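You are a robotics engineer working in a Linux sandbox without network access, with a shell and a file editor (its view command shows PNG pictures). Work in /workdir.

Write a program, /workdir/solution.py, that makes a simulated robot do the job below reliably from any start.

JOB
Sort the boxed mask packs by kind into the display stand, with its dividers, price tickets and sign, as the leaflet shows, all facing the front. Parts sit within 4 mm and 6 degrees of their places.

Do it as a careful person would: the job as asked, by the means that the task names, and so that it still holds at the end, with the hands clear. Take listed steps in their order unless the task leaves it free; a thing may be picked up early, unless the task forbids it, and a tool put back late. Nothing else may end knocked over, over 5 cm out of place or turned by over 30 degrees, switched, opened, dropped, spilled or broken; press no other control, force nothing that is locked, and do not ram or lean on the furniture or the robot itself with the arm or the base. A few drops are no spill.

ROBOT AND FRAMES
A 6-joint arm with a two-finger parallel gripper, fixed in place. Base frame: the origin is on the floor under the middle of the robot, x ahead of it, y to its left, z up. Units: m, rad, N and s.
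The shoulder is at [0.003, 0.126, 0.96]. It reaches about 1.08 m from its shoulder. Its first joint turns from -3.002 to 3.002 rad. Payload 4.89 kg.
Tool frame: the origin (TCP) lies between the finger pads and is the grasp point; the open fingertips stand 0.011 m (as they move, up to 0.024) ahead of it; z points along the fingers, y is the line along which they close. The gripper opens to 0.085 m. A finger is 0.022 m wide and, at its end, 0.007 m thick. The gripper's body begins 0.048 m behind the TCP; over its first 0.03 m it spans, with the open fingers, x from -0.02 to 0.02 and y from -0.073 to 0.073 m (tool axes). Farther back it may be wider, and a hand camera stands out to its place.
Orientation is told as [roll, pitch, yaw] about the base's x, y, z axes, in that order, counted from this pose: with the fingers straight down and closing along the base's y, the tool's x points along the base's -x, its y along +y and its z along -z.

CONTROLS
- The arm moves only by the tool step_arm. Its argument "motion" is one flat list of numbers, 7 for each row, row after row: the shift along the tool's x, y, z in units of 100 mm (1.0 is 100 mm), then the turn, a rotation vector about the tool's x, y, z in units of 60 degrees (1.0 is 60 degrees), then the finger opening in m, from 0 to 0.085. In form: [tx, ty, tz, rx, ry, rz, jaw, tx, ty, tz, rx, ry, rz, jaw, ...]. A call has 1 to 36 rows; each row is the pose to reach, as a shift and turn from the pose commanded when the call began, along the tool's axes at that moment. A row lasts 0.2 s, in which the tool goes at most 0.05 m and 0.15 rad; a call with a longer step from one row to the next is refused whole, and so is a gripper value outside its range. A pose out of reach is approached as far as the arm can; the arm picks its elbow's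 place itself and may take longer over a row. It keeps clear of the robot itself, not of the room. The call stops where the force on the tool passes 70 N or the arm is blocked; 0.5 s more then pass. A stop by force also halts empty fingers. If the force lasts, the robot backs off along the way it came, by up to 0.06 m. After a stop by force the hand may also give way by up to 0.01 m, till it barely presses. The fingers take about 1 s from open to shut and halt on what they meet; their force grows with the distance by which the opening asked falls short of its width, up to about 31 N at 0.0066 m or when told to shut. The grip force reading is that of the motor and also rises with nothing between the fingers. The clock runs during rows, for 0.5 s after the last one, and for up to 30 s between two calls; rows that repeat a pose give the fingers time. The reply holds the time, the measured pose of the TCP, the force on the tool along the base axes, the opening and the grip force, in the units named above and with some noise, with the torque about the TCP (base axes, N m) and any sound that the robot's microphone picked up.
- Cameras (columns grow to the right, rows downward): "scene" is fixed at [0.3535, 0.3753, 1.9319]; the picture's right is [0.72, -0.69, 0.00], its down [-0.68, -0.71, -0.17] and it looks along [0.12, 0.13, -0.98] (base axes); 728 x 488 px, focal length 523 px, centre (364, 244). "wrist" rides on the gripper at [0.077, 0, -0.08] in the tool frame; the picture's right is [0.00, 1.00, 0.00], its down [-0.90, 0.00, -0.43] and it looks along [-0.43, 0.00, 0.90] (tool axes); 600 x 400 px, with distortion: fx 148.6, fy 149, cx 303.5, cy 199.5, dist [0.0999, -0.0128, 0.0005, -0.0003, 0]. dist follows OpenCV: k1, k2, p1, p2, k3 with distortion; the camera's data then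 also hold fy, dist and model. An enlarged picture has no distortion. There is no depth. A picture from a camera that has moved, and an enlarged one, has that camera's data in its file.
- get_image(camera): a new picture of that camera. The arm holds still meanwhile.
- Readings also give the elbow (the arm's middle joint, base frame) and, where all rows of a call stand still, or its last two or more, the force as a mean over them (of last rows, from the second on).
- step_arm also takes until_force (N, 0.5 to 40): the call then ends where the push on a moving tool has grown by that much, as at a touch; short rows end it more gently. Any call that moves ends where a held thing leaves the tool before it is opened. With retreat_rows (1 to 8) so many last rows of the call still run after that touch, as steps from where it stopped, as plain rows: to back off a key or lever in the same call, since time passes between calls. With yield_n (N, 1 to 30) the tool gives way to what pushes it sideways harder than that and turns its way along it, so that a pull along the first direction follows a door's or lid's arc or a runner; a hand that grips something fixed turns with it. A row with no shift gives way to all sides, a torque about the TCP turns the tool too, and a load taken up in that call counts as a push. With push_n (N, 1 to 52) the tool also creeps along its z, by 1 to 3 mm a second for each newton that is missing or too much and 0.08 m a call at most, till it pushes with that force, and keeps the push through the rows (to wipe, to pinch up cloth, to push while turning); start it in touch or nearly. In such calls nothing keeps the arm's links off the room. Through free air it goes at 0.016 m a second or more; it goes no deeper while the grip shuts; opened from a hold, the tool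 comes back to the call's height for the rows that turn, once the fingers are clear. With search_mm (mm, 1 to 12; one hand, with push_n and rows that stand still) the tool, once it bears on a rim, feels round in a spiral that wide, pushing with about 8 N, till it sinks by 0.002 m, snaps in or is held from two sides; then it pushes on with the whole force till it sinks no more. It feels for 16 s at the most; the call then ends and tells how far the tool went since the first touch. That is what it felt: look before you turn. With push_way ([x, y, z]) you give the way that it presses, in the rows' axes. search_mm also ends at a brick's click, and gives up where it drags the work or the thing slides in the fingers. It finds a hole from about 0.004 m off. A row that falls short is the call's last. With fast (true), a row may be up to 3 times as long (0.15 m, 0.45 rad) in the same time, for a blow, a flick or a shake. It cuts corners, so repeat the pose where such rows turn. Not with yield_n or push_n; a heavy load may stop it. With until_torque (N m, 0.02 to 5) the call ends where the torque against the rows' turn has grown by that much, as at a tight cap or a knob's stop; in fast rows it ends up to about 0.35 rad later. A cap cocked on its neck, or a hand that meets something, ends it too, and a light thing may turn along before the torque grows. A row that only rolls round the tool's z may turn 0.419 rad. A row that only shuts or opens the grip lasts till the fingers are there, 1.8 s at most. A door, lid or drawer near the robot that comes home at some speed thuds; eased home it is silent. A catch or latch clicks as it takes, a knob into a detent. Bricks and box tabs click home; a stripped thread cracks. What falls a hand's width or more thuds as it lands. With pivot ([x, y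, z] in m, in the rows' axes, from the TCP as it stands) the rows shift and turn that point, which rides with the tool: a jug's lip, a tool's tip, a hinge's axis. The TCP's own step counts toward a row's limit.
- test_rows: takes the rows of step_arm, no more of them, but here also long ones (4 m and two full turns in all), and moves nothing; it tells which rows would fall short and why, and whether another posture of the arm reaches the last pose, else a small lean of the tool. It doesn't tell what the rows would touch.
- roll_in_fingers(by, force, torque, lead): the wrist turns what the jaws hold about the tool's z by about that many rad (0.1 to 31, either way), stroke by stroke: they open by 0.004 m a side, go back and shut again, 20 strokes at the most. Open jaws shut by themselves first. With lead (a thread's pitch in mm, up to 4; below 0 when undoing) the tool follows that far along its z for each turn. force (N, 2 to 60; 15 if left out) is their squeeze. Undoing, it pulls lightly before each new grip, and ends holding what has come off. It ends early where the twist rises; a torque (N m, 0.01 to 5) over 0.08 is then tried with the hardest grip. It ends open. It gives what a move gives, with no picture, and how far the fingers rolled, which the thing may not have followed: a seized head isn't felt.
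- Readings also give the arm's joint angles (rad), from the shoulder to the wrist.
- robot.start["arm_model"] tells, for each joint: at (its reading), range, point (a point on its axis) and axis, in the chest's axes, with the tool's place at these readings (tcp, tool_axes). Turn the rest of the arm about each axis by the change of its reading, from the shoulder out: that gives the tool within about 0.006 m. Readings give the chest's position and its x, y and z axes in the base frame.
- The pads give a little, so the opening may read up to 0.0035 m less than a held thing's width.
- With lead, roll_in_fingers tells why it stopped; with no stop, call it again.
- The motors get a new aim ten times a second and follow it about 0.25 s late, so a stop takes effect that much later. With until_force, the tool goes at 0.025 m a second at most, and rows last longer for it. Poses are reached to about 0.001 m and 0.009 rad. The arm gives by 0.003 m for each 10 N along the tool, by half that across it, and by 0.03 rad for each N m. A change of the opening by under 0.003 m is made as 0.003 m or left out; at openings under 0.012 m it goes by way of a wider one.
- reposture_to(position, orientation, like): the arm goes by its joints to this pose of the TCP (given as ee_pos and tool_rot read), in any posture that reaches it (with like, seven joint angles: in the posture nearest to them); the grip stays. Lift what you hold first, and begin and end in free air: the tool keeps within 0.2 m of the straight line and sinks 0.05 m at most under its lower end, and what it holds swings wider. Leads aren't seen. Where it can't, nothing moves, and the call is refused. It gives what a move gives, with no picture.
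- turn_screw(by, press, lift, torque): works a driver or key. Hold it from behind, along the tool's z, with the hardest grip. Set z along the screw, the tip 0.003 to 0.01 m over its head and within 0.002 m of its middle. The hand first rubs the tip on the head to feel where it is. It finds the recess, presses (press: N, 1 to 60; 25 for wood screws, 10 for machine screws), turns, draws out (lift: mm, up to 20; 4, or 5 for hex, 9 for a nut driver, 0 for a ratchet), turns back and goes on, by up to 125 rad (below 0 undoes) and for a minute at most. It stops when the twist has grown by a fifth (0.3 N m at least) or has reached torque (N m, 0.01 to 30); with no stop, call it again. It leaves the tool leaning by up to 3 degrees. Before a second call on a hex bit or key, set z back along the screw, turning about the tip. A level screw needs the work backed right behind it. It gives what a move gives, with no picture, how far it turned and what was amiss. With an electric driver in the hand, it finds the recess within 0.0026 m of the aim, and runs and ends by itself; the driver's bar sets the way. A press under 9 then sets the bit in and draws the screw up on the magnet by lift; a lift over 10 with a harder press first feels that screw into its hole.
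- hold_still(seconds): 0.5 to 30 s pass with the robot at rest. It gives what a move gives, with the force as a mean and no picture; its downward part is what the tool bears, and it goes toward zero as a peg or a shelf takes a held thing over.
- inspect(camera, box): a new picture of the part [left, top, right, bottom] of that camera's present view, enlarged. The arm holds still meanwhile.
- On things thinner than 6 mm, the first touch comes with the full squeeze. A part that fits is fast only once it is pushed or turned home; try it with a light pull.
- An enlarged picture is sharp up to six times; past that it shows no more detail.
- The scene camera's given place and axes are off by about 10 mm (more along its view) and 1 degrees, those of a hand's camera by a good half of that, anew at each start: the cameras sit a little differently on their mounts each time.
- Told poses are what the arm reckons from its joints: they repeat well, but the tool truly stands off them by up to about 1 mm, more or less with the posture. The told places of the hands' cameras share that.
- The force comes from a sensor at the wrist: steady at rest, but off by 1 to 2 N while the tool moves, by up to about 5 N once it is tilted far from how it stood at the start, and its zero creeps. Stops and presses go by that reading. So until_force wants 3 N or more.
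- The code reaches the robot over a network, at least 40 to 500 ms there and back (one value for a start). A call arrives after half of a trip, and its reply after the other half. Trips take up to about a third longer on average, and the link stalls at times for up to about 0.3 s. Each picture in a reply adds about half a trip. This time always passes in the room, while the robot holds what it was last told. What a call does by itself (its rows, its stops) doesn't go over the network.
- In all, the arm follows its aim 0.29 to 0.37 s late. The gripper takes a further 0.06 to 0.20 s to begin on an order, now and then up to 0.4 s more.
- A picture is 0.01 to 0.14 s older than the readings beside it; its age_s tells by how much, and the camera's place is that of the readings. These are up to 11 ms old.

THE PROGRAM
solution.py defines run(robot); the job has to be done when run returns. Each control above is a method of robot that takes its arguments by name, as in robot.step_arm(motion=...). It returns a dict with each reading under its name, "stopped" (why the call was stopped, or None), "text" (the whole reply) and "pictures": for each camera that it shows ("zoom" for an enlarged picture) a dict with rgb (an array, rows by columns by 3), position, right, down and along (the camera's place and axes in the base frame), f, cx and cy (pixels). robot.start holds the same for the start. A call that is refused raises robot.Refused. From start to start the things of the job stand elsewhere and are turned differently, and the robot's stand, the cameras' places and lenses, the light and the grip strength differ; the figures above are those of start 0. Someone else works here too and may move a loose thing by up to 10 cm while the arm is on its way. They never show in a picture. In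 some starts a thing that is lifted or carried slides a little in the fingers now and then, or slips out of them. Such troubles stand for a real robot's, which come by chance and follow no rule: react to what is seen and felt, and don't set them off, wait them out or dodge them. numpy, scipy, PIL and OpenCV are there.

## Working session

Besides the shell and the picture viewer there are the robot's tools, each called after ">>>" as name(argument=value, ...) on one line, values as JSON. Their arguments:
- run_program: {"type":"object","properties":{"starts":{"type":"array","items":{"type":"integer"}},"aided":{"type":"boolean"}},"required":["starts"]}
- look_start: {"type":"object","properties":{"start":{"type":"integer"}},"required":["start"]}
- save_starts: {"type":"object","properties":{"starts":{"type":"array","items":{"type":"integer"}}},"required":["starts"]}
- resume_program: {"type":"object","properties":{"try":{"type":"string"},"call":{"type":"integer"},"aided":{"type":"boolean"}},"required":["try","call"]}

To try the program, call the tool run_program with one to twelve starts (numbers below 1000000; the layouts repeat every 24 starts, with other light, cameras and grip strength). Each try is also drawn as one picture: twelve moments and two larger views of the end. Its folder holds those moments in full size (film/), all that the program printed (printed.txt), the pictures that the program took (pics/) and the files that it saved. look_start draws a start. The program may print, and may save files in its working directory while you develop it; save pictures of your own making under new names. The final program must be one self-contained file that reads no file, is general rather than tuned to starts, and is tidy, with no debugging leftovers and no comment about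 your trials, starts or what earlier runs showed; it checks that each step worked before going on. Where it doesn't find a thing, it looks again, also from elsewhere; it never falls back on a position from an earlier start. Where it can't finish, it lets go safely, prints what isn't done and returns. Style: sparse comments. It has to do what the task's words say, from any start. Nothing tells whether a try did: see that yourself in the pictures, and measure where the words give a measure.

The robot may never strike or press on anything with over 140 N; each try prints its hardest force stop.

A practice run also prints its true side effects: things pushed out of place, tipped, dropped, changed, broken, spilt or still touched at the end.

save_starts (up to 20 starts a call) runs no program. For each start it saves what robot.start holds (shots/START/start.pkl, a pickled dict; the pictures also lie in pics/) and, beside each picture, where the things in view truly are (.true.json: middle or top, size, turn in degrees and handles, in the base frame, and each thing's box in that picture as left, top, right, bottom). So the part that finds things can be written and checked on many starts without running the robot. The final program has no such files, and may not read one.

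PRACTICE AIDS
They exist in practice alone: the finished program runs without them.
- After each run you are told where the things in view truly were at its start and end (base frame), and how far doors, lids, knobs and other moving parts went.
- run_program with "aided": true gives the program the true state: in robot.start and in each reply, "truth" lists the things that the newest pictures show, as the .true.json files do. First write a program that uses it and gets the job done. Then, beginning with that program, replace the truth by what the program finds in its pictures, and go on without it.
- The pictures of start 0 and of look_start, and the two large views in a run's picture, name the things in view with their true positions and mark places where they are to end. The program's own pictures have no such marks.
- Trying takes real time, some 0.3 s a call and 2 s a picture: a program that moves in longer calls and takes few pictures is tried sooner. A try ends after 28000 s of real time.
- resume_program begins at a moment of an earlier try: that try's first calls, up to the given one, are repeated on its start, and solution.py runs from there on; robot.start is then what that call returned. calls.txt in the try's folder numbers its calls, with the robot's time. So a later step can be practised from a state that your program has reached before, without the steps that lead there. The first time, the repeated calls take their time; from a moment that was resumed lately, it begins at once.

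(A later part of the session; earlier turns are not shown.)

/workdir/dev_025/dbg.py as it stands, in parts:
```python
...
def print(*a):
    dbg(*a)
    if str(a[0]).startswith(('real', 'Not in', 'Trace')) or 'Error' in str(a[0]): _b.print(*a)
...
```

>>> run_program(starts=[224,225,226,227,228,229,230,231,232,233,234,235])

```text
start 224: the program ran to its end; ended at 998 s after 374 calls; force stops 0; side effects: none; picture: runs/033_start224/film.png
truly, at the start (base frame, m): mask display stand middle [0.558, 0.585, 0.835], turned -46.0 degrees; lane divider middle [0.346, 0.537, 0.803], turned -135.0 degrees; lane divider middle [0.431, 0.453, 0.803], turned -135.0 degrees; lane divider middle [0.516, 0.368, 0.803], turned -135.0 degrees; black price ticket middle [0.436, 0.394, 0.769], turned -45.0 degrees; green price ticket middle [0.309, 0.521, 0.769], turned -45.0 degrees; white price ticket middle [0.5, 0.33, 0.769], turned -45.0 degrees; pink price ticket middle [0.373, 0.457, 0.769], turned -45.0 degrees; mask sign middle [0.458, 0.479, 0.791], turned -45.0 degrees; boxed kids mask pack middle [0.229, 0.682, 0.811], turned -39.0 degrees; boxed cloth mask pack middle [0.256, 0.715, 0.811], turned -39.0 degrees; boxed pale mask pack middle [0.283, 0.749, 0.811], turned -39.0 degrees; boxed cloth mask pack middle [0.31, 0.782, 0.811], turned 141.0 degrees; boxed kids mask pack middle [0.336, 0.816, 0.811], turned -39.0 degrees; boxed cloth mask pack middle [0.363, 0.85, 0.811], turned -39.0 degrees; boxed pink mask pack middle [0.652, 0.232, 0.811], turned -45.0 degrees
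truly, at the end (base frame, m): mask display stand middle [0.558, 0.585, 0.835], turned -46.0 degrees; lane divider middle [0.488, 0.661, 0.804], turned -45.0 degrees; lane divider middle [0.632, 0.514, 0.804], turned -45.0 degrees; lane divider middle [0.561, 0.588, 0.804], turned -45.0 degrees; black price ticket middle [0.392, 0.638, 0.772], turned -46.0 degrees; green price ticket middle [0.463, 0.565, 0.772], turned -45.0 degrees; white price ticket middle [0.536, 0.493, 0.772], turned -45.0 degrees; pink price ticket middle [0.607, 0.42, 0.772], turned -46.0 degrees; mask sign middle [0.616, 0.643, 0.947], turned -46.0 degrees; boxed kids mask pack middle [0.552, 0.65, 0.859], turned -45.0 degrees; boxed cloth mask pack middle [0.48, 0.724, 0.859], turned -46.0 degrees; boxed pale mask pack middle [0.623, 0.577, 0.859], turned -45.0 degrees; boxed cloth mask pack middle [0.426, 0.672, 0.815], turned -46.0 degrees; boxed kids mask pack middle [0.497, 0.596, 0.815], turned -46.0 degrees; boxed cloth mask pack middle [0.453, 0.697, 0.837], turned -45.0 degrees; boxed pink mask pack middle [0.694, 0.505, 0.859], turned -45.0 degrees
a pack slipped out of the fingers
a sign slipped out of the fingers
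a sign slipped out of the fingers

start 225: the program ran to its end; ended at 816 s after 349 calls; force stops 0; side effects: none; picture: runs/033_start225/film.png
truly, at the start (base frame, m): mask display stand middle [0.451, 0.678, 0.835], turned -42.0 degrees; lane divider middle [0.231, 0.629, 0.803], turned -134.0 degrees; lane divider middle [0.317, 0.545, 0.803], turned -134.0 degrees; lane divider middle [0.403, 0.461, 0.803], turned -134.0 degrees; black price ticket middle [0.323, 0.486, 0.769], turned -44.0 degrees; green price ticket middle [0.194, 0.612, 0.769], turned -44.0 degrees; white price ticket middle [0.387, 0.424, 0.769], turned -44.0 degrees; pink price ticket middle [0.258, 0.549, 0.769], turned -44.0 degrees; mask sign middle [0.343, 0.572, 0.791], turned -44.0 degrees; boxed kids mask pack middle [0.132, 0.778, 0.811], turned -45.0 degrees; boxed cloth mask pack middle [0.163, 0.809, 0.811], turned -45.0 degrees; boxed pale mask pack middle [0.193, 0.839, 0.811], turned -45.0 degrees; boxed cloth mask pack middle [0.223, 0.87, 0.811], turned 135.0 degrees; boxed kids mask pack middle [0.254, 0.9, 0.811], turned -45.0 degrees; boxed cloth mask pack middle [0.284, 0.931, 0.811], turned -45.0 degrees; boxed pink mask pack middle [0.576, 0.344, 0.811], turned -36.0 degrees
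truly, at the end (base frame, m): mask display stand middle [0.451, 0.678, 0.835], turned -42.0 degrees; lane divider middle [0.377, 0.748, 0.804], turned -42.0 degrees; lane divider middle [0.453, 0.68, 0.804], turned -43.0 degrees; lane divider middle [0.528, 0.611, 0.804], turned -42.0 degrees; black price ticket middle [0.283, 0.721, 0.772], turned -43.0 degrees; green price ticket middle [0.359, 0.653, 0.772], turned -42.0 degrees; white price ticket middle [0.433, 0.584, 0.772], turned -43.0 degrees; pink price ticket middle [0.508, 0.514, 0.772], turned -42.0 degrees; mask sign middle [0.505, 0.739, 0.947], turned -42.0 degrees; boxed kids mask pack middle [0.415, 0.715, 0.837], turned -42.0 degrees; boxed cloth mask pack middle [0.364, 0.811, 0.859], turned -43.0 degrees; boxed pale mask pack middle [0.491, 0.644, 0.837], turned -42.0 degrees; boxed cloth mask pack middle [0.313, 0.755, 0.815], turned -42.0 degrees; boxed kids mask pack middle [0.389, 0.686, 0.815], turned -42.0 degrees; boxed cloth mask pack middle [0.34, 0.783, 0.837], turned -42.0 degrees; boxed pink mask pack middle [0.592, 0.605, 0.859], turned -43.0 degrees

start 226: the program ran to its end; ended at 842 s after 340 calls; force stops 0; side effects: none; picture: runs/033_start226/film.png
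truly, at the start (base frame, m): mask display stand middle [0.537, 0.635, 0.835], turned -52.0 degrees; lane divider middle [0.311, 0.562, 0.803], turned -136.0 degrees; lane divider middle [0.394, 0.475, 0.803], turned -136.0 degrees; lane divider middle [0.477, 0.389, 0.803], turned -136.0 degrees; black price ticket middle [0.397, 0.417, 0.769], turned -46.0 degrees; green price ticket middle [0.273, 0.547, 0.769], turned -46.0 degrees; white price ticket middle [0.459, 0.352, 0.769], turned -46.0 degrees; pink price ticket middle [0.335, 0.482, 0.769], turned -46.0 degrees; mask sign middle [0.421, 0.502, 0.791], turned -46.0 degrees; boxed kids mask pack middle [0.187, 0.714, 0.811], turned -35.0 degrees; boxed cloth mask pack middle [0.211, 0.749, 0.811], turned -35.0 degrees; boxed pale mask pack middle [0.236, 0.784, 0.811], turned -35.0 degrees; boxed cloth mask pack middle [0.26, 0.82, 0.811], turned 145.0 degrees; boxed kids mask pack middle [0.285, 0.855, 0.811], turned -35.0 degrees; boxed cloth mask pack middle [0.309, 0.891, 0.811], turned -35.0 degrees; boxed pink mask pack middle [0.64, 0.268, 0.811], turned -37.0 degrees
truly, at the end (base frame, m): mask display stand middle [0.537, 0.635, 0.835], turned -52.0 degrees; lane divider middle [0.476, 0.718, 0.804], turned -52.0 degrees; lane divider middle [0.539, 0.638, 0.804], turned -52.0 degrees; lane divider middle [0.602, 0.557, 0.804], turned -52.0 degrees; black price ticket middle [0.378, 0.707, 0.772], turned -51.0 degrees; green price ticket middle [0.442, 0.627, 0.772], turned -52.0 degrees; white price ticket middle [0.504, 0.546, 0.772], turned -52.0 degrees; pink price ticket middle [0.565, 0.465, 0.772], turned -52.0 degrees; mask sign middle [0.601, 0.686, 0.947], turned -52.0 degrees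; boxed kids mask pack middle [0.537, 0.701, 0.859], turned -52.0 degrees; boxed cloth mask pack middle [0.476, 0.78, 0.859], turned -52.0 degrees; boxed pale mask pack middle [0.602, 0.619, 0.859], turned -52.0 degrees; boxed cloth mask pack middle [0.415, 0.735, 0.815], turned -52.0 degrees; boxed kids mask pack middle [0.478, 0.655, 0.815], turned -52.0 degrees; boxed cloth mask pack middle [0.445, 0.758, 0.837], turned -52.0 degrees; boxed pink mask pack middle [0.663, 0.54, 0.859], turned -52.0 degrees
a ticket slipped out of the fingers

start 227: the program ran to its end; ended at 713 s after 347 calls; force stops 0; side effects: none; picture: runs/033_start227/film.png
truly, at the start (base frame, m): mask display stand middle [0.585, 0.595, 0.835], turned -40.0 degrees; lane divider middle [0.356, 0.54, 0.803], turned -132.0 degrees; lane divider middle [0.445, 0.46, 0.803], turned -132.0 degrees; lane divider middle [0.534, 0.38, 0.803], turned -132.0 degrees; black price ticket middle [0.453, 0.402, 0.769], turned -42.0 degrees; green price ticket middle [0.319, 0.522, 0.769], turned -42.0 degrees; white price ticket middle [0.52, 0.341, 0.769], turned -42.0 degrees; pink price ticket middle [0.386, 0.462, 0.769], turned -42.0 degrees; mask sign middle [0.47, 0.488, 0.791], turned -42.0 degrees; boxed kids mask pack middle [0.197, 0.678, 0.811], turned -41.0 degrees; boxed cloth mask pack middle [0.225, 0.711, 0.811], turned -41.0 degrees; boxed pale mask pack middle [0.253, 0.743, 0.811], turned -41.0 degrees; boxed cloth mask pack middle [0.281, 0.776, 0.811], turned 139.0 degrees; boxed kids mask pack middle [0.309, 0.808, 0.811], turned -41.0 degrees; boxed cloth mask pack middle [0.337, 0.841, 0.811], turned -41.0 degrees; boxed pink mask pack middle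 [0.652, 0.238, 0.811], turned -42.0 degrees
truly, at the end (base frame, m): mask display stand middle [0.585, 0.595, 0.835], turned -40.0 degrees; lane divider middle [0.587, 0.597, 0.804], turned -40.0 degrees; lane divider middle [0.664, 0.531, 0.804], turned -40.0 degrees; lane divider middle [0.508, 0.662, 0.804], turned -40.0 degrees; black price ticket middle [0.415, 0.63, 0.772], turned -40.0 degrees; green price ticket middle [0.494, 0.565, 0.772], turned -40.0 degrees; white price ticket middle [0.572, 0.5, 0.772], turned -40.0 degrees; pink price ticket middle [0.65, 0.434, 0.772], turned -40.0 degrees; mask sign middle [0.638, 0.658, 0.947], turned -40.0 degrees; boxed kids mask pack middle [0.572, 0.659, 0.859], turned -40.0 degrees; boxed cloth mask pack middle [0.494, 0.725, 0.859], turned -40.0 degrees; boxed pale mask pack middle [0.651, 0.594, 0.859], turned -40.0 degrees; boxed cloth mask pack middle [0.445, 0.666, 0.815], turned -40.0 degrees; boxed kids mask pack middle [0.523, 0.6, 0.815], turned -40.0 degrees; boxed cloth mask pack middle [0.47, 0.696, 0.837], turned -40.0 degrees; boxed pink mask pack middle [0.73, 0.528, 0.859], turned -40.0 degrees

start 228: the program ran to its end; ended at 746 s after 337 calls; force stops 0; side effects: none; picture: runs/033_start228/film.png
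truly, at the start (base frame, m): mask display stand middle [0.535, 0.603, 0.835], turned -45.0 degrees; lane divider middle [0.325, 0.585, 0.803], turned -136.0 degrees; lane divider middle [0.409, 0.5, 0.803], turned -136.0 degrees; lane divider middle [0.493, 0.414, 0.803], turned -136.0 degrees; black price ticket middle [0.413, 0.441, 0.769], turned -46.0 degrees; green price ticket middle [0.288, 0.569, 0.769], turned -46.0 degrees; white price ticket middle [0.476, 0.377, 0.769], turned -46.0 degrees; pink price ticket middle [0.351, 0.505, 0.769], turned -46.0 degrees; mask sign middle [0.436, 0.526, 0.791], turned -46.0 degrees; boxed kids mask pack middle [0.169, 0.73, 0.811], turned -45.0 degrees; boxed cloth mask pack middle [0.2, 0.76, 0.811], turned -45.0 degrees; boxed pale mask pack middle [0.23, 0.79, 0.811], turned -45.0 degrees; boxed cloth mask pack middle [0.261, 0.82, 0.811], turned 135.0 degrees; boxed kids mask pack middle [0.292, 0.85, 0.811], turned -45.0 degrees; boxed cloth mask pack middle [0.322, 0.88, 0.811], turned -45.0 degrees; boxed pink mask pack middle [0.657, 0.266, 0.811], turned -38.0 degrees
truly, at the end (base frame, m): mask display stand middle [0.535, 0.603, 0.835], turned -45.0 degrees; lane divider middle [0.465, 0.677, 0.804], turned -45.0 degrees; lane divider middle [0.537, 0.605, 0.804], turned -45.0 degrees; lane divider middle [0.609, 0.534, 0.804], turned -45.0 degrees; black price ticket middle [0.369, 0.653, 0.772], turned -45.0 degrees; green price ticket middle [0.441, 0.581, 0.772], turned -44.0 degrees; white price ticket middle [0.514, 0.509, 0.772], turned -45.0 degrees; pink price ticket middle [0.586, 0.437, 0.772], turned -45.0 degrees; mask sign middle [0.593, 0.661, 0.947], turned -45.0 degrees; boxed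 kids mask pack middle [0.528, 0.668, 0.859], turned -45.0 degrees; boxed cloth mask pack middle [0.456, 0.74, 0.859], turned -45.0 degrees; boxed pale mask pack middle [0.6, 0.596, 0.859], turned -45.0 degrees; boxed cloth mask pack middle [0.402, 0.687, 0.815], turned -45.0 degrees; boxed kids mask pack middle [0.474, 0.614, 0.815], turned -45.0 degrees; boxed cloth mask pack middle [0.429, 0.712, 0.837], turned -45.0 degrees; boxed pink mask pack middle [0.671, 0.524, 0.859], turned -44.0 degrees

start 229: the program ran to its end; ended at 805 s after 339 calls; force stops 0; side effects: none; picture: runs/033_start229/film.png
truly, at the start (base frame, m): mask display stand middle [0.463, 0.689, 0.835], turned -48.0 degrees; lane divider middle [0.247, 0.648, 0.803], turned -136.0 degrees; lane divider middle [0.331, 0.563, 0.803], turned -136.0 degrees; lane divider middle [0.415, 0.477, 0.803], turned -136.0 degrees; black price ticket middle [0.335, 0.504, 0.769], turned -46.0 degrees; green price ticket middle [0.21, 0.632, 0.769], turned -46.0 degrees; white price ticket middle [0.398, 0.44, 0.769], turned -46.0 degrees; pink price ticket middle [0.273, 0.568, 0.769], turned -46.0 degrees; mask sign middle [0.358, 0.589, 0.791], turned -46.0 degrees; boxed kids mask pack middle [0.095, 0.788, 0.811], turned -41.0 degrees; boxed cloth mask pack middle [0.124, 0.82, 0.811], turned -41.0 degrees; boxed pale mask pack middle [0.152, 0.853, 0.811], turned -41.0 degrees; boxed cloth mask pack middle [0.18, 0.885, 0.811], turned 139.0 degrees; boxed kids mask pack middle [0.209, 0.917, 0.811], turned -41.0 degrees; boxed cloth mask pack middle [0.237, 0.949, 0.811], turned -41.0 degrees; boxed pink mask pack middle [0.562, 0.337, 0.811], turned -39.0 degrees
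truly, at the end (base frame, m): mask display stand middle [0.463, 0.689, 0.835], turned -48.0 degrees; lane divider middle [0.396, 0.765, 0.804], turned -48.0 degrees; lane divider middle [0.465, 0.689, 0.804], turned -48.0 degrees; lane divider middle [0.534, 0.615, 0.804], turned -48.0 degrees; black price ticket middle [0.3, 0.747, 0.772], turned -48.0 degrees; green price ticket middle [0.369, 0.671, 0.772], turned -48.0 degrees; white price ticket middle [0.437, 0.596, 0.772], turned -48.0 degrees; pink price ticket middle [0.505, 0.521, 0.772], turned -48.0 degrees; mask sign middle [0.524, 0.743, 0.947], turned -47.0 degrees; boxed kids mask pack middle [0.432, 0.728, 0.837], turned -47.0 degrees; boxed cloth mask pack middle [0.391, 0.829, 0.859], turned -48.0 degrees; boxed pale mask pack middle [0.501, 0.652, 0.837], turned -48.0 degrees; boxed cloth mask pack middle [0.335, 0.778, 0.815], turned -48.0 degrees; boxed kids mask pack middle [0.403, 0.703, 0.815], turned -48.0 degrees; boxed cloth mask pack middle [0.363, 0.803, 0.837], turned -47.0 degrees; boxed pink mask pack middle [0.595, 0.603, 0.859], turned -48.0 degrees

start 230: the program ran to its end; ended at 797 s after 341 calls; force stops 0; side effects: none; picture: runs/033_start230/film.png
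truly, at the start (base frame, m): mask display stand middle [0.523, 0.604, 0.835], turned -41.0 degrees; lane divider middle [0.258, 0.524, 0.803], turned -134.0 degrees; lane divider middle [0.345, 0.442, 0.803], turned -134.0 degrees; lane divider middle [0.432, 0.359, 0.803], turned -134.0 degrees; black price ticket middle [0.351, 0.383, 0.769], turned -44.0 degrees; green price ticket middle [0.221, 0.507, 0.769], turned -44.0 degrees; white price ticket middle [0.416, 0.321, 0.769], turned -44.0 degrees; pink price ticket middle [0.286, 0.445, 0.769], turned -44.0 degrees; mask sign middle [0.371, 0.469, 0.791], turned -44.0 degrees; boxed kids mask pack middle [0.15, 0.683, 0.811], turned -41.0 degrees; boxed cloth mask pack middle [0.178, 0.715, 0.811], turned -41.0 degrees; boxed pale mask pack middle [0.206, 0.748, 0.811], turned -41.0 degrees; boxed cloth mask pack middle [0.234, 0.781, 0.811], turned 139.0 degrees; boxed kids mask pack middle [0.262, 0.813, 0.811], turned -41.0 degrees; boxed cloth mask pack middle [0.29, 0.846, 0.811], turned -41.0 degrees; boxed pink mask pack middle [0.608, 0.224, 0.811], turned -35.0 degrees
truly, at the end (base frame, m): mask display stand middle [0.523, 0.604, 0.835], turned -41.0 degrees; lane divider middle [0.448, 0.673, 0.804], turned -42.0 degrees; lane divider middle [0.602, 0.539, 0.804], turned -41.0 degrees; lane divider middle [0.525, 0.606, 0.804], turned -41.0 degrees; black price ticket middle [0.354, 0.645, 0.772], turned -41.0 degrees; green price ticket middle [0.431, 0.577, 0.772], turned -42.0 degrees; white price ticket middle [0.508, 0.51, 0.772], turned -41.0 degrees; pink price ticket middle [0.583, 0.442, 0.772], turned -41.0 degrees; mask sign middle [0.576, 0.666, 0.947], turned -41.0 degrees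; boxed kids mask pack middle [0.511, 0.669, 0.859], turned -41.0 degrees; boxed cloth mask pack middle [0.435, 0.736, 0.859], turned -42.0 degrees; boxed pale mask pack middle [0.588, 0.6, 0.859], turned -42.0 degrees; boxed cloth mask pack middle [0.385, 0.68, 0.815], turned -41.0 degrees; boxed kids mask pack middle [0.463, 0.612, 0.815], turned -42.0 degrees; boxed cloth mask pack middle [0.412, 0.708, 0.837], turned -41.0 degrees; boxed pink mask pack middle [0.664, 0.534, 0.859], turned -41.0 degrees

start 231: the program ran to its end; ended at 770 s after 375 calls; force stops 0; side effects: none; picture: runs/033_start231/film.png
truly, at the start (base frame, m): mask display stand middle [0.488, 0.725, 0.835], turned -48.0 degrees; lane divider middle [0.251, 0.654, 0.803], turned -134.0 degrees; lane divider middle [0.338, 0.571, 0.803], turned -134.0 degrees; lane divider middle [0.425, 0.488, 0.803], turned -134.0 degrees; black price ticket middle [0.344, 0.512, 0.769], turned -44.0 degrees; green price ticket middle [0.214, 0.637, 0.769], turned -44.0 degrees; white price ticket middle [0.409, 0.45, 0.769], turned -44.0 degrees; pink price ticket middle [0.279, 0.574, 0.769], turned -44.0 degrees; mask sign middle [0.364, 0.598, 0.791], turned -44.0 degrees; boxed kids mask pack middle [0.097, 0.777, 0.811], turned -35.0 degrees; boxed cloth mask pack middle [0.122, 0.812, 0.811], turned -35.0 degrees; boxed pale mask pack middle [0.147, 0.847, 0.811], turned -35.0 degrees; boxed cloth mask pack middle [0.172, 0.882, 0.811], turned 145.0 degrees; boxed kids mask pack middle [0.196, 0.917, 0.811], turned -35.0 degrees; boxed cloth mask pack middle [0.221, 0.952, 0.811], turned -35.0 degrees; boxed pink mask pack middle [0.574, 0.336, 0.811], turned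 -37.0 degrees
truly, at the end (base frame, m): mask display stand middle [0.488, 0.725, 0.835], turned -48.0 degrees; lane divider middle [0.422, 0.804, 0.804], turned -49.0 degrees; lane divider middle [0.49, 0.727, 0.804], turned -48.0 degrees; lane divider middle [0.558, 0.651, 0.804], turned -48.0 degrees; black price ticket middle [0.325, 0.787, 0.772], turned -48.0 degrees; green price ticket middle [0.393, 0.71, 0.772], turned -48.0 degrees; white price ticket middle [0.461, 0.633, 0.772], turned -48.0 degrees; pink price ticket middle [0.529, 0.557, 0.772], turned -48.0 degrees; mask sign middle [0.549, 0.78, 0.947], turned -48.0 degrees; boxed kids mask pack middle [0.455, 0.765, 0.837], turned -48.0 degrees; boxed cloth mask pack middle [0.417, 0.867, 0.859], turned -48.0 degrees; boxed pale mask pack middle [0.525, 0.688, 0.837], turned -48.0 degrees; boxed cloth mask pack middle [0.359, 0.818, 0.815], turned -48.0 degrees; boxed kids mask pack middle [0.428, 0.741, 0.815], turned -48.0 degrees; boxed cloth mask pack middle [0.388, 0.841, 0.837], turned -48.0 degrees; boxed pink mask pack middle [0.618, 0.638, 0.859], turned -48.0 degrees
a pack slipped out of the fingers

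start 232: the program ran to its end; ended at 780 s after 349 calls; force stops 0; side effects: none; picture: runs/033_start232/film.png
truly, at the start (base frame, m): mask display stand middle [0.538, 0.635, 0.835], turned -32.0 degrees; lane divider middle [0.311, 0.573, 0.803], turned -135.0 degrees; lane divider middle [0.396, 0.488, 0.803], turned -135.0 degrees; lane divider middle [0.481, 0.403, 0.803], turned -135.0 degrees; black price ticket middle [0.401, 0.429, 0.769], turned -45.0 degrees; green price ticket middle [0.274, 0.556, 0.769], turned -45.0 degrees; white price ticket middle [0.465, 0.366, 0.769], turned -45.0 degrees; pink price ticket middle [0.337, 0.493, 0.769], turned -45.0 degrees; mask sign middle [0.423, 0.515, 0.791], turned -45.0 degrees; boxed kids mask pack middle [0.163, 0.727, 0.811], turned -46.0 degrees; boxed cloth mask pack middle [0.194, 0.758, 0.811], turned -46.0 degrees; boxed pale mask pack middle [0.224, 0.788, 0.811], turned -46.0 degrees; boxed cloth mask pack middle [0.255, 0.818, 0.811], turned 134.0 degrees; boxed kids mask pack middle [0.286, 0.848, 0.811], turned -46.0 degrees; boxed cloth mask pack middle [0.317, 0.878, 0.811], turned -46.0 degrees; boxed pink mask pack middle [0.665, 0.274, 0.811], turned -32.0 degrees
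truly, at the end (base frame, m): mask display stand middle [0.538, 0.635, 0.835], turned -32.0 degrees; lane divider middle [0.454, 0.691, 0.804], turned -32.0 degrees; lane divider middle [0.54, 0.637, 0.804], turned -32.0 degrees; lane divider middle [0.627, 0.583, 0.804], turned -32.0 degrees; black price ticket middle [0.367, 0.648, 0.772], turned -32.0 degrees; green price ticket middle [0.452, 0.594, 0.772], turned -32.0 degrees; white price ticket middle [0.539, 0.539, 0.772], turned -32.0 degrees; pink price ticket middle [0.625, 0.485, 0.772], turned -32.0 degrees; mask sign middle [0.582, 0.704, 0.947], turned -32.0 degrees; boxed kids mask pack middle [0.517, 0.696, 0.859], turned -32.0 degrees; boxed cloth mask pack middle [0.431, 0.75, 0.859], turned -32.0 degrees; boxed pale mask pack middle [0.604, 0.643, 0.859], turned -32.0 degrees; boxed cloth mask pack middle [0.39, 0.687, 0.815], turned -32.0 degrees; boxed kids mask pack middle [0.478, 0.631, 0.815], turned -32.0 degrees; boxed cloth mask pack middle [0.411, 0.719, 0.837], turned -32.0 degrees; boxed pink mask pack middle [0.69, 0.587, 0.859], turned -32.0 degrees

start 233: the program ran to its end; ended at 941 s after 398 calls; force stops 0; side effects: none; picture: runs/033_start233/film.png
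truly, at the start (base frame, m): mask display stand middle [0.441, 0.755, 0.835], turned -50.0 degrees; lane divider middle [0.198, 0.674, 0.803], turned -134.0 degrees; lane divider middle [0.284, 0.59, 0.803], turned -134.0 degrees; lane divider middle [0.371, 0.507, 0.803], turned -134.0 degrees; black price ticket middle [0.29, 0.532, 0.769], turned -44.0 degrees; green price ticket middle [0.161, 0.657, 0.769], turned -44.0 degrees; white price ticket middle [0.355, 0.469, 0.769], turned -44.0 degrees; pink price ticket middle [0.225, 0.594, 0.769], turned -44.0 degrees; mask sign middle [0.311, 0.618, 0.791], turned -44.0 degrees; boxed kids mask pack middle [0.076, 0.818, 0.811], turned -38.0 degrees; boxed cloth mask pack middle [0.103, 0.852, 0.811], turned -38.0 degrees; boxed pale mask pack middle [0.129, 0.885, 0.811], turned -38.0 degrees; boxed cloth mask pack middle [0.156, 0.919, 0.811], turned 142.0 degrees; boxed kids mask pack middle [0.183, 0.953, 0.811], turned -38.0 degrees; boxed cloth mask pack middle [0.209, 0.986, 0.811], turned -38.0 degrees; boxed pink mask pack middle [0.5, 0.406, 0.811], turned -56.0 degrees
truly, at the end (base frame, m): mask display stand middle [0.441, 0.755, 0.835], turned -50.0 degrees; lane divider middle [0.377, 0.835, 0.804], turned -49.0 degrees; lane divider middle [0.444, 0.757, 0.804], turned -50.0 degrees; lane divider middle [0.51, 0.68, 0.804], turned -49.0 degrees; black price ticket middle [0.28, 0.819, 0.772], turned -50.0 degrees; green price ticket middle [0.347, 0.741, 0.772], turned -50.0 degrees; white price ticket middle [0.413, 0.664, 0.772], turned -50.0 degrees; pink price ticket middle [0.479, 0.586, 0.772], turned -50.0 degrees; mask sign middle [0.504, 0.808, 0.947], turned -49.0 degrees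; boxed kids mask pack middle [0.409, 0.795, 0.837], turned -50.0 degrees; boxed cloth mask pack middle [0.345, 0.873, 0.837], turned -50.0 degrees; boxed pale mask pack middle [0.477, 0.718, 0.837], turned -50.0 degrees; boxed cloth mask pack middle [0.372, 0.898, 0.859], turned -49.0 degrees; boxed kids mask pack middle [0.381, 0.772, 0.815], turned -49.0 degrees; boxed cloth mask pack middle [0.316, 0.849, 0.815], turned -50.0 degrees; boxed pink mask pack middle [0.572, 0.666, 0.859], turned -49.0 degrees
a pack has turned too far in the fingers

start 234: the program ran to its end; ended at 813 s after 345 calls; force stops 0; side effects: none; picture: runs/033_start234/film.png
truly, at the start (base frame, m): mask display stand middle [0.505, 0.664, 0.835], turned -46.0 degrees; lane divider middle [0.271, 0.607, 0.803], turned -130.0 degrees; lane divider middle [0.362, 0.53, 0.803], turned -130.0 degrees; lane divider middle [0.454, 0.452, 0.803], turned -130.0 degrees; black price ticket middle [0.372, 0.472, 0.769], turned -40.0 degrees; green price ticket middle [0.235, 0.588, 0.769], turned -40.0 degrees; white price ticket middle [0.441, 0.413, 0.769], turned -40.0 degrees; pink price ticket middle [0.304, 0.53, 0.769], turned -40.0 degrees; mask sign middle [0.387, 0.559, 0.791], turned -40.0 degrees; boxed kids mask pack middle [0.114, 0.77, 0.811], turned -43.0 degrees; boxed cloth mask pack middle [0.143, 0.802, 0.811], turned -43.0 degrees; boxed pale mask pack middle [0.172, 0.834, 0.811], turned -43.0 degrees; boxed cloth mask pack middle [0.201, 0.865, 0.811], turned 137.0 degrees; boxed kids mask pack middle [0.23, 0.897, 0.811], turned -43.0 degrees; boxed cloth mask pack middle [0.26, 0.929, 0.811], turned -43.0 degrees; boxed pink mask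 pack middle [0.595, 0.327, 0.811], turned -47.0 degrees
truly, at the end (base frame, m): mask display stand middle [0.505, 0.664, 0.835], turned -46.0 degrees; lane divider middle [0.435, 0.739, 0.804], turned -46.0 degrees; lane divider middle [0.506, 0.666, 0.804], turned -46.0 degrees; lane divider middle [0.578, 0.594, 0.804], turned -45.0 degrees; black price ticket middle [0.34, 0.718, 0.772], turned -46.0 degrees; green price ticket middle [0.411, 0.644, 0.772], turned -46.0 degrees; white price ticket middle [0.482, 0.572, 0.772], turned -45.0 degrees; pink price ticket middle [0.553, 0.499, 0.772], turned -46.0 degrees; mask sign middle [0.563, 0.722, 0.947], turned -46.0 degrees; boxed kids mask pack middle [0.471, 0.703, 0.837], turned -45.0 degrees; boxed cloth mask pack middle [0.427, 0.802, 0.859], turned -46.0 degrees; boxed pale mask pack middle [0.543, 0.63, 0.837], turned -46.0 degrees; boxed cloth mask pack middle [0.372, 0.75, 0.815], turned -46.0 degrees; boxed kids mask pack middle [0.445, 0.676, 0.815], turned -46.0 degrees; boxed cloth mask pack middle [0.401, 0.777, 0.837], turned -46.0 degrees; boxed pink mask pack middle [0.64, 0.583, 0.859], turned -46.0 degrees

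start 235: the program ran to its end; ended at 806 s after 356 calls; force stops 0; side effects: none; picture: runs/033_start235/film.png
truly, at the start (base frame, m): mask display stand middle [0.5, 0.654, 0.835], turned -53.0 degrees; lane divider middle [0.279, 0.6, 0.803], turned -134.0 degrees; lane divider middle [0.365, 0.517, 0.803], turned -134.0 degrees; lane divider middle [0.452, 0.433, 0.803], turned -134.0 degrees; black price ticket middle [0.371, 0.458, 0.769], turned -44.0 degrees; green price ticket middle [0.241, 0.583, 0.769], turned -44.0 degrees; white price ticket middle [0.436, 0.396, 0.769], turned -44.0 degrees; pink price ticket middle [0.306, 0.52, 0.769], turned -44.0 degrees; mask sign middle [0.391, 0.544, 0.791], turned -44.0 degrees; boxed kids mask pack middle [0.152, 0.75, 0.811], turned -42.0 degrees; boxed cloth mask pack middle [0.181, 0.782, 0.811], turned -42.0 degrees; boxed pale mask pack middle [0.21, 0.814, 0.811], turned -42.0 degrees; boxed cloth mask pack middle [0.239, 0.845, 0.811], turned 138.0 degrees; boxed kids mask pack middle [0.268, 0.877, 0.811], turned -42.0 degrees; boxed cloth mask pack middle [0.297, 0.909, 0.811], turned -42.0 degrees; boxed pink mask pack middle [0.583, 0.304, 0.811], turned -51.0 degrees
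truly, at the end (base frame, m): mask display stand middle [0.5, 0.654, 0.835], turned -53.0 degrees; lane divider middle [0.441, 0.737, 0.804], turned -54.0 degrees; lane divider middle [0.502, 0.655, 0.804], turned -54.0 degrees; lane divider middle [0.563, 0.574, 0.804], turned -54.0 degrees; black price ticket middle [0.344, 0.729, 0.772], turned -54.0 degrees; green price ticket middle [0.404, 0.647, 0.772], turned -53.0 degrees; white price ticket middle [0.465, 0.565, 0.772], turned -53.0 degrees; pink price ticket middle [0.524, 0.482, 0.772], turned -53.0 degrees; mask sign middle [0.566, 0.703, 0.947], turned -54.0 degrees; boxed kids mask pack middle [0.473, 0.697, 0.837], turned -53.0 degrees; boxed cloth mask pack middle [0.443, 0.801, 0.859], turned -53.0 degrees; boxed pale mask pack middle [0.532, 0.616, 0.837], turned -53.0 degrees; boxed cloth mask pack middle [0.381, 0.756, 0.815], turned -53.0 degrees; boxed kids mask pack middle [0.441, 0.675, 0.815], turned -53.0 degrees; boxed cloth mask pack middle [0.41, 0.779, 0.837], turned -54.0 degrees; boxed pink mask pack middle [0.624, 0.555, 0.859], turned -53.0 degrees
a sign slipped out of the fingers
```

```bash
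cd /workdir && cat dev/ends.py; python dev/ends.py 033; cmp solution.py runs/033_start224/solution.py && echo same; ls runs/033_start224/film; tail -n 5 runs/033_start*/printed.txt | head -60
```

```text
# ends.py RUN: last film frame of each start, cropped
import sys,glob,cv2,numpy as np
ims=[]
for d in sorted(glob.glob(f'/workdir/runs/{sys.argv[1]}_*')):
    im=cv2.imread(sorted(glob.glob(d+'/film/11_*'))[0]); print(im.shape,end=' ')
    h,w=im.shape[:2]; im=cv2.resize(im[:int(h*.62),int(w*.08):int(w*.78)],(510,302),interpolation=cv2.INTER_CUBIC); cv2.putText(im,d.split('start')[1],(3,16),0,0.6,(0,0,255),2); ims.append(im)
while len(ims)%3: ims.append(ims[0]*0)
cv2.imwrite('/workdir/tmp/a.png',np.vstack([np.hstack(ims[i:i+3]) for i in range(0,len(ims),3)]))
(400, 640, 3) (400, 640, 3) (400, 640, 3) (400, 640, 3) (400, 640, 3) (400, 640, 3) (400, 640, 3) (400, 640, 3) (400, 640, 3) (400, 640, 3) (400, 640, 3) (400, 640, 3) same
00_0s.png
01_37s.png
02_86s.png
03_116s.png
04_174s.png
05_229s.png
06_326s.png
07_414s.png
08_568s.png
09_700s.png
10_912s.png
11_998s.png
==> runs/033_start224/printed.txt <==
a pack slipped out of the fingers
a sign slipped out of the fingers
a sign slipped out of the fingers

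==> runs/033_start225/printed.txt <==

==> runs/033_start226/printed.txt <==
a ticket slipped out of the fingers

==> runs/033_start227/printed.txt <==

==> runs/033_start228/printed.txt <==

==> runs/033_start229/printed.txt <==

==> runs/033_start230/printed.txt <==

==> runs/033_start231/printed.txt <==
a pack slipped out of the fingers

==> runs/033_start232/printed.txt <==

==> runs/033_start233/printed.txt <==
a pack has turned too far in the fingers

==> runs/033_start234/printed.txt <==

==> runs/033_start235/printed.txt <==
a sign slipped out of the fingers
```

View /workdir/tmp/a.png

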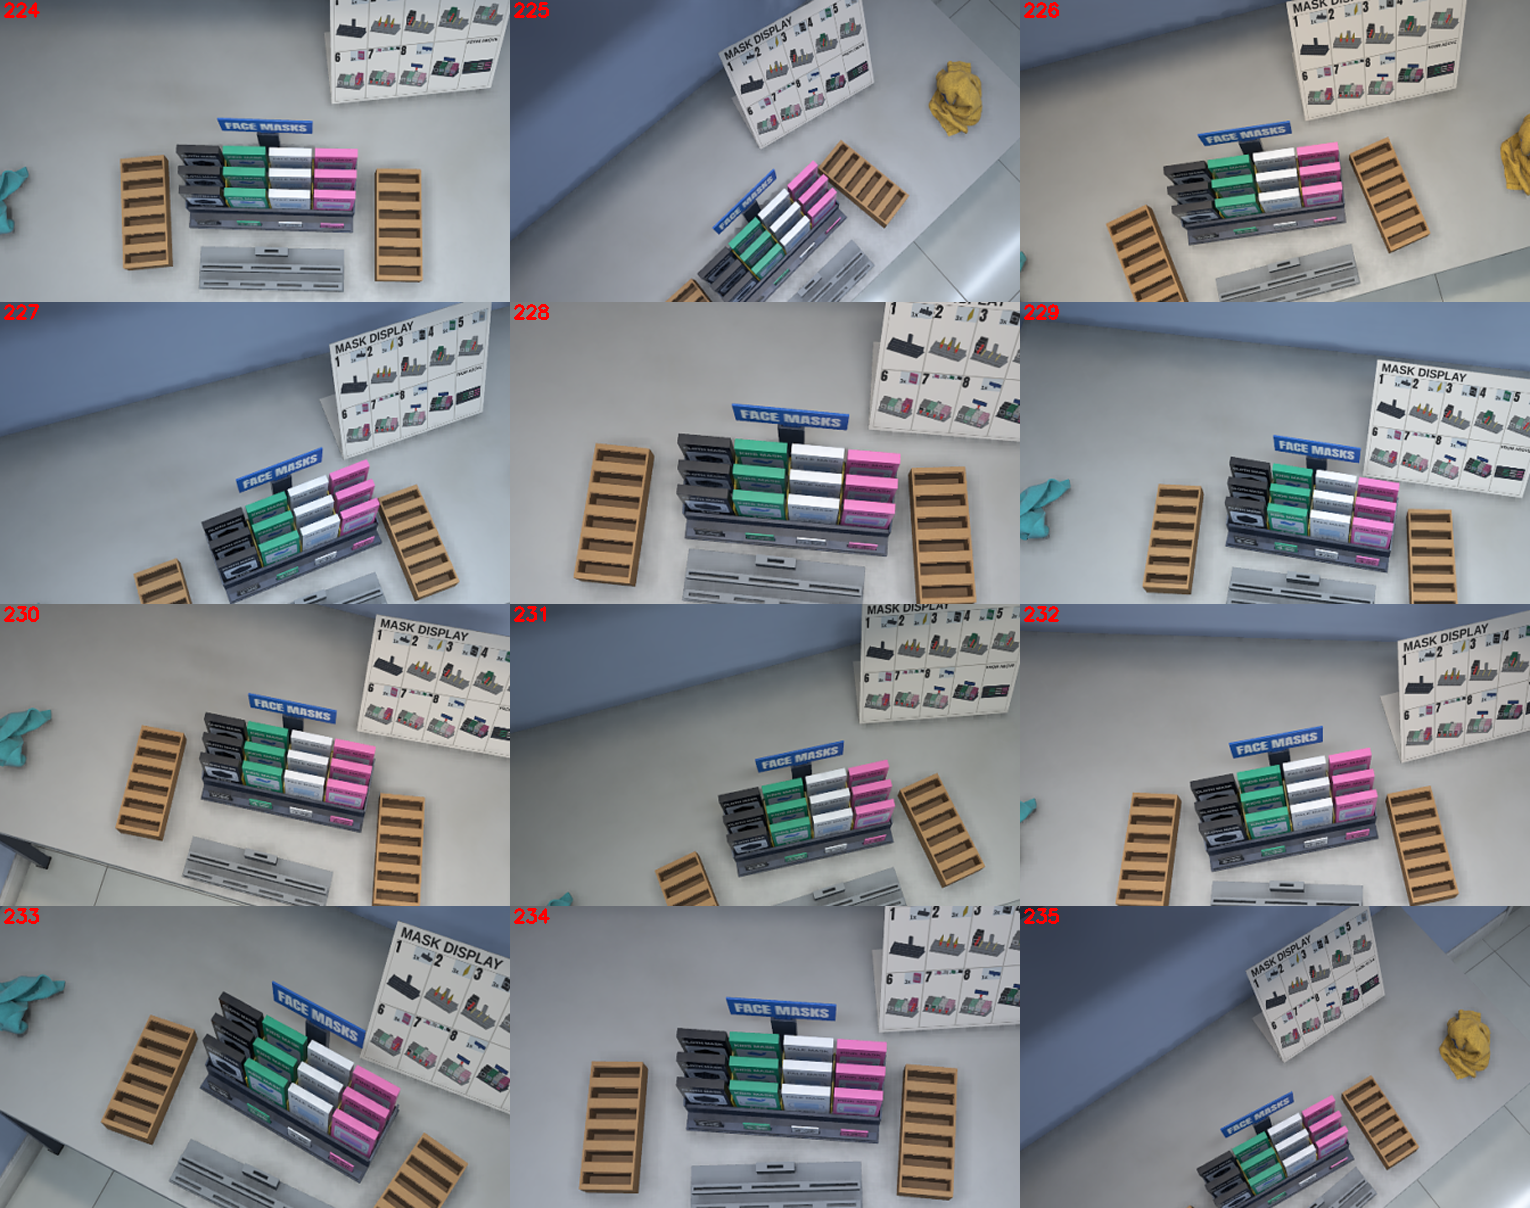

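```bash
cd /workdir && cat > tmp/meas.py <<'E'
import numpy as np
# stand x,y,yaw | 3 dividers | 4 tickets | sign | kids cloth pale cloth kids cloth pink (x,y,z for packs)
D={224:"558 585 -46|488 661 632 514 561 588|392 638 463 565 536 493 607 420|616 643|552 650 859 480 724 859 623 577 859 426 672 815 497 596 815 453 697 837 694 505 859",
225:"451 678 -42|377 748 453 680 528 611|283 721 359 653 433 584 508 514|505 739|415 715 837 364 811 859 491 644 837 313 755 815 389 686 815 340 783 837 592 605 859",
226:"537 635 -52|476 718 539 638 602 557|378 707 442 627 504 546 565 465|601 686|537 701 859 476 780 859 602 619 859 415 735 815 478 655 815 445 758 837 663 540 859",
227:"585 595 -40|587 597 664 531 508 662|415 630 494 565 572 500 650 434|638 658|572 659 859 494 725 859 651 594 859 445 666 815 523 600 815 470 696 837 730 528 859",
228:"535 603 -45|465 677 537 605 609 534|369 653 441 581 514 509 586 437|593 661|528 668 859 456 740 859 600 596 859 402 687 815 474 614 815 429 712 837 671 524 859",
229:"463 689 -48|396 765 465 689 534 615|300 747 369 671 437 596 505 521|524 743|432 728 837 391 829 859 501 652 837 335 778 815 403 703 815 363 803 837 595 603 859",
230:"523 604 -41|448 673 602 539 525 606|354 645 431 577 508 510 583 442|576 666|511 669 859 435 736 859 588 600 859 385 680 815 463 612 815 412 708 837 664 534 859",
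231:"488 725 -48|422 804 490 727 558 651|325 787 393 710 461 633 529 557|549 780|455 765 837 417 867 859 525 688 837 359 818 815 428 741 815 388 841 837 618 638 859",
232:"538 635 -32|454 691 540 637 627 583|367 648 452 594 539 539 625 485|582 704|517 696 859 431 750 859 604 643 859 390 687 815 478 631 815 411 719 837 690 587 859",
233:"441 755 -50|377 835 444 757 510 680|280 819 347 741 413 664 479 586|504 808|409 795 837 345 873 837 477 718 837 372 898 859 381 772 815 316 849 815 572 666 859",
234:"505 664 -46|435 739 506 666 578 594|340 718 411 644 482 572 553 499|563 722|471 703 837 427 802 859 543 630 837 372 750 815 445 676 815 401 777 837 640 583 859",
235:"500 654 -53|441 737 502 655 563 574|344 729 404 647 465 565 524 482|566 703|473 697 837 443 801 859 532 616 837 381 756 815 441 675 815 410 779 837 624 555 859"}
for k,s in D.items():
    st,dv,tk,sg,pk=[np.array(x.split(),float) for x in s.split('|')]; pk=pk.reshape(-1,3); dv=dv.reshape(-1,2); dv=dv[dv[:,0].argsort()]
    P=np.r_[dv,tk.reshape(-1,2),[sg],pk[:,:2]]-st[:2]; L=102.1
    G=np.array([(x,3) for x in (-L,0,L)]+[((i-1.5)*L,-81) for i in range(4)]+[(0,82)]+[((l-1.5)*L,{815:-35,837:3,859:41}[z]) for l,z in zip((1,0,2,0,1,0,3),pk[:,2])])
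    e=[np.hypot(*(P@np.array([[np.cos(a),-np.sin(a)],[np.sin(a),np.cos(a)]])-G).T) for a in np.radians(st[2]+np.linspace(-.5,.5,21))]
    print(k,'worst mm',round(min(e,key=lambda x:(x**2).sum()).max(),1))
E
python tmp/meas.py
python - <<'E'
import glob,cv2,numpy as np
ims=[]
for d in sorted(glob.glob('/workdir/runs/033_*')):
    f=sorted(glob.glob(d+'/pics/*_zoom.png'),key=lambda p:int(p.split('/')[-1].split('_')[0]))
    im=cv2.resize(cv2.imread(f[-2])[::-1,::-1].copy(),None,fx=.85,fy=.85,interpolation=cv2.INTER_AREA); cv2.putText(im,d[-3:],(3,16),0,0.6,(0,0,255),2); ims.append(im)
cv2.imwrite('/workdir/tmp/b.png',np.vstack([np.hstack(ims[i:i+3]) for i in range(0,12,3)]))
E
```

```text
224 worst mm 2.0
225 worst mm 2.0
226 worst mm 1.8
227 worst mm 1.5
228 worst mm 1.4
229 worst mm 2.0
230 worst mm 1.7
231 worst mm 2.3
232 worst mm 2.4
233 worst mm 1.4
234 worst mm 1.4
235 worst mm 2.1
```

View /workdir/tmp/b.png

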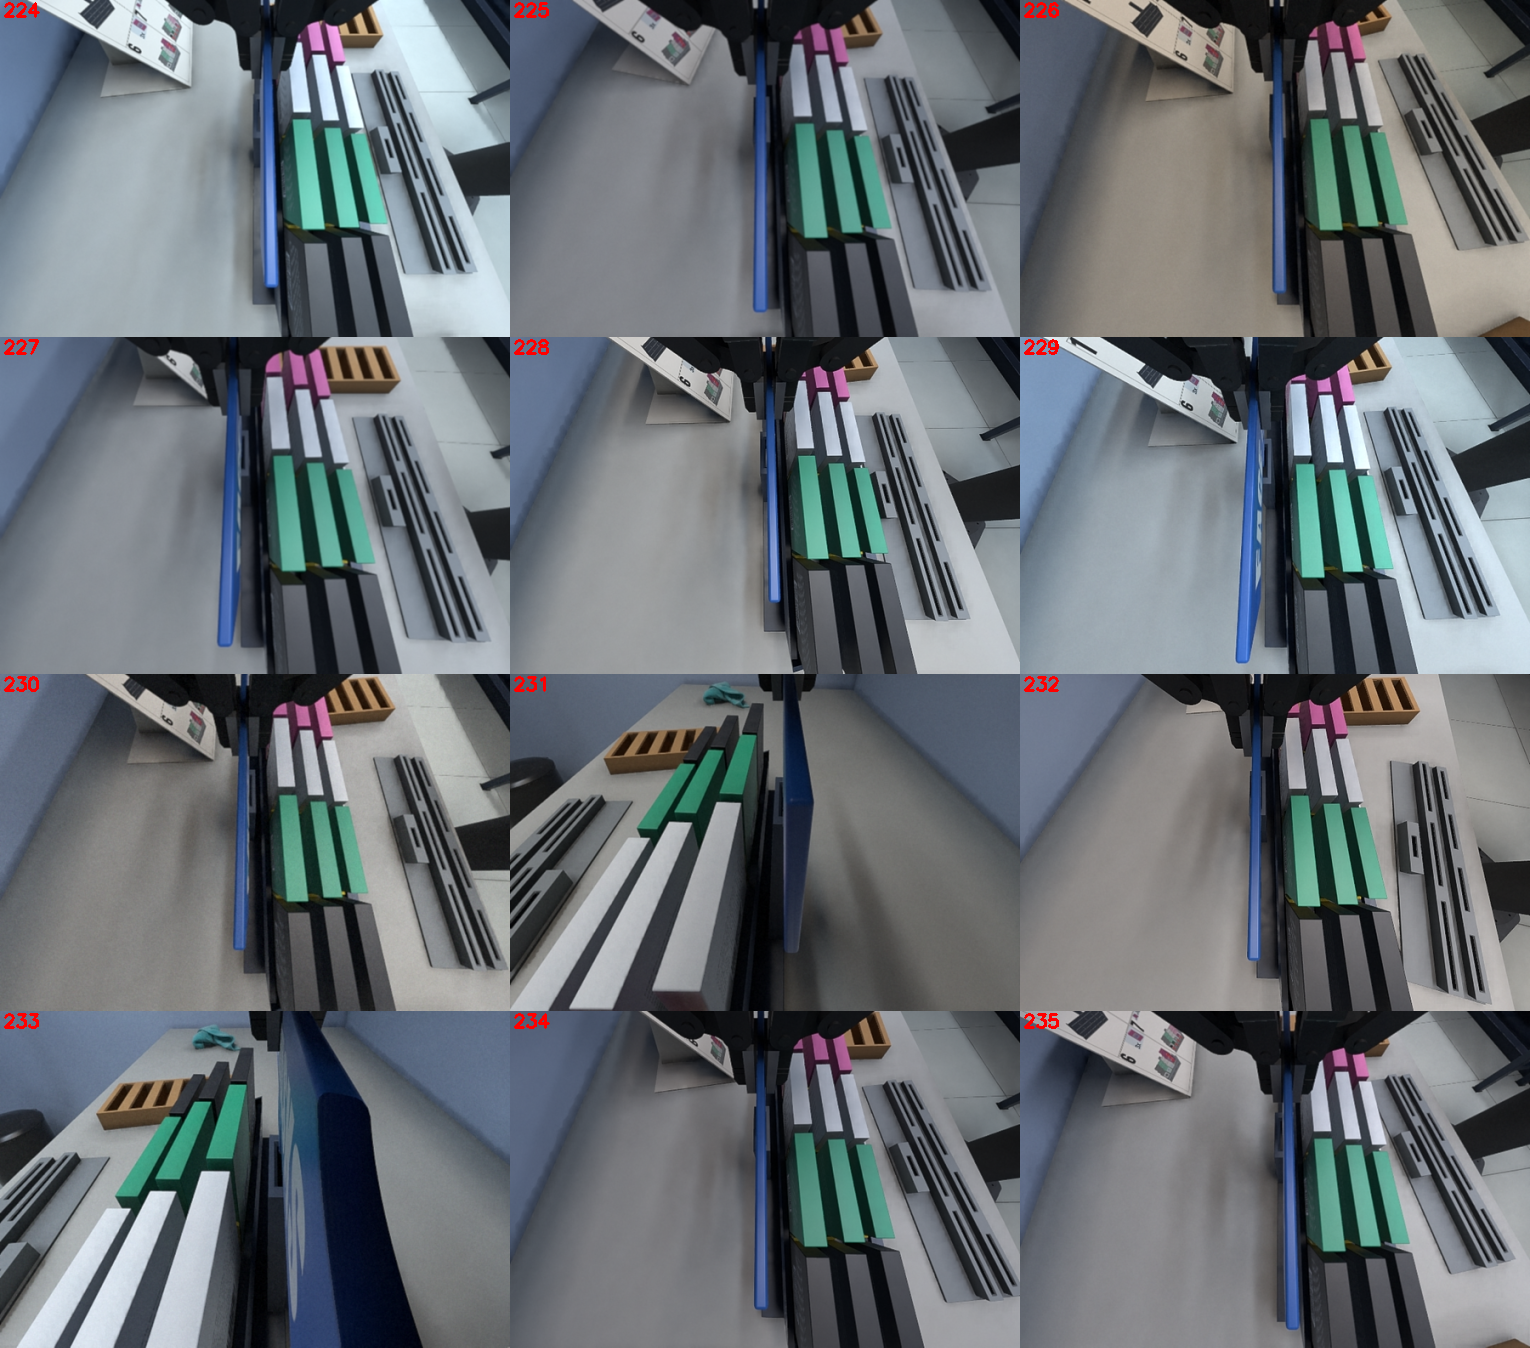

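```bash
cd /workdir && python - <<'E'
import glob,cv2,numpy as np
ims=[]
for d in sorted(glob.glob('/workdir/runs/033_*')):
    im=cv2.imread(sorted(glob.glob(d+'/film/11_*'))[0]); f=im.astype(float)
    m=(f[...,2]>1.35*f[...,1])&(f[...,0]>1.15*f[...,1])&(f[...,2]>110)
    n,l,s,c=cv2.connectedComponentsWithStats(cv2.dilate(m.astype(np.uint8),np.ones((5,5))))
    x,y=c[1+s[1:,4].argmax()]
    im=cv2.resize(cv2.getRectSubPix(im,(100,68),(x-22,y+4)),None,fx=5,fy=5,interpolation=cv2.INTER_LANCZOS4); cv2.putText(im,d[-3:],(3,16),0,0.6,(0,0,255),2); ims.append(im)
cv2.imwrite('/workdir/tmp/b.png',np.vstack([np.hstack(ims[i:i+3]) for i in range(0,12,3)]))
E
cmp solution.py dev/clean_032.py && echo final-is-tested-build; grep -n '#' solution.py | cut -c1-140
```

```text
final-is-tested-build
22:# Geometry
241:# Seeing
243:# Log colour against the table's: brightness, red over green, blue over green.
726:# Moving
878:        # The camera's place, not the joints' reckoning, is what all that is seen is measured from.
885:# The job
888:# Stopped less than this above its seat, a part is inside its socket and sinks home when let go.
1034:    # Finding things
1071:        # The neighbours at the sides of each picture tell a turn of the camera from a sideways shift.
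1098:            # The print pales a ticket's front; its back has the colour of its packs.
1172:    # Planning
1237:    # Handling
1277:        # No more than a light squeeze, to spare the packs.
1293:            # A slide shows in a ticket's print; where that is out of sight, it is felt as the part is lowered.
1314:            # One background is enough to show that nothing has changed, but not to measure a slide.
1337:                # It has met the rim early, so it has slid in the fingers.
1352:        # So light a push that a corner that catches can't turn the part in the fingers.
```

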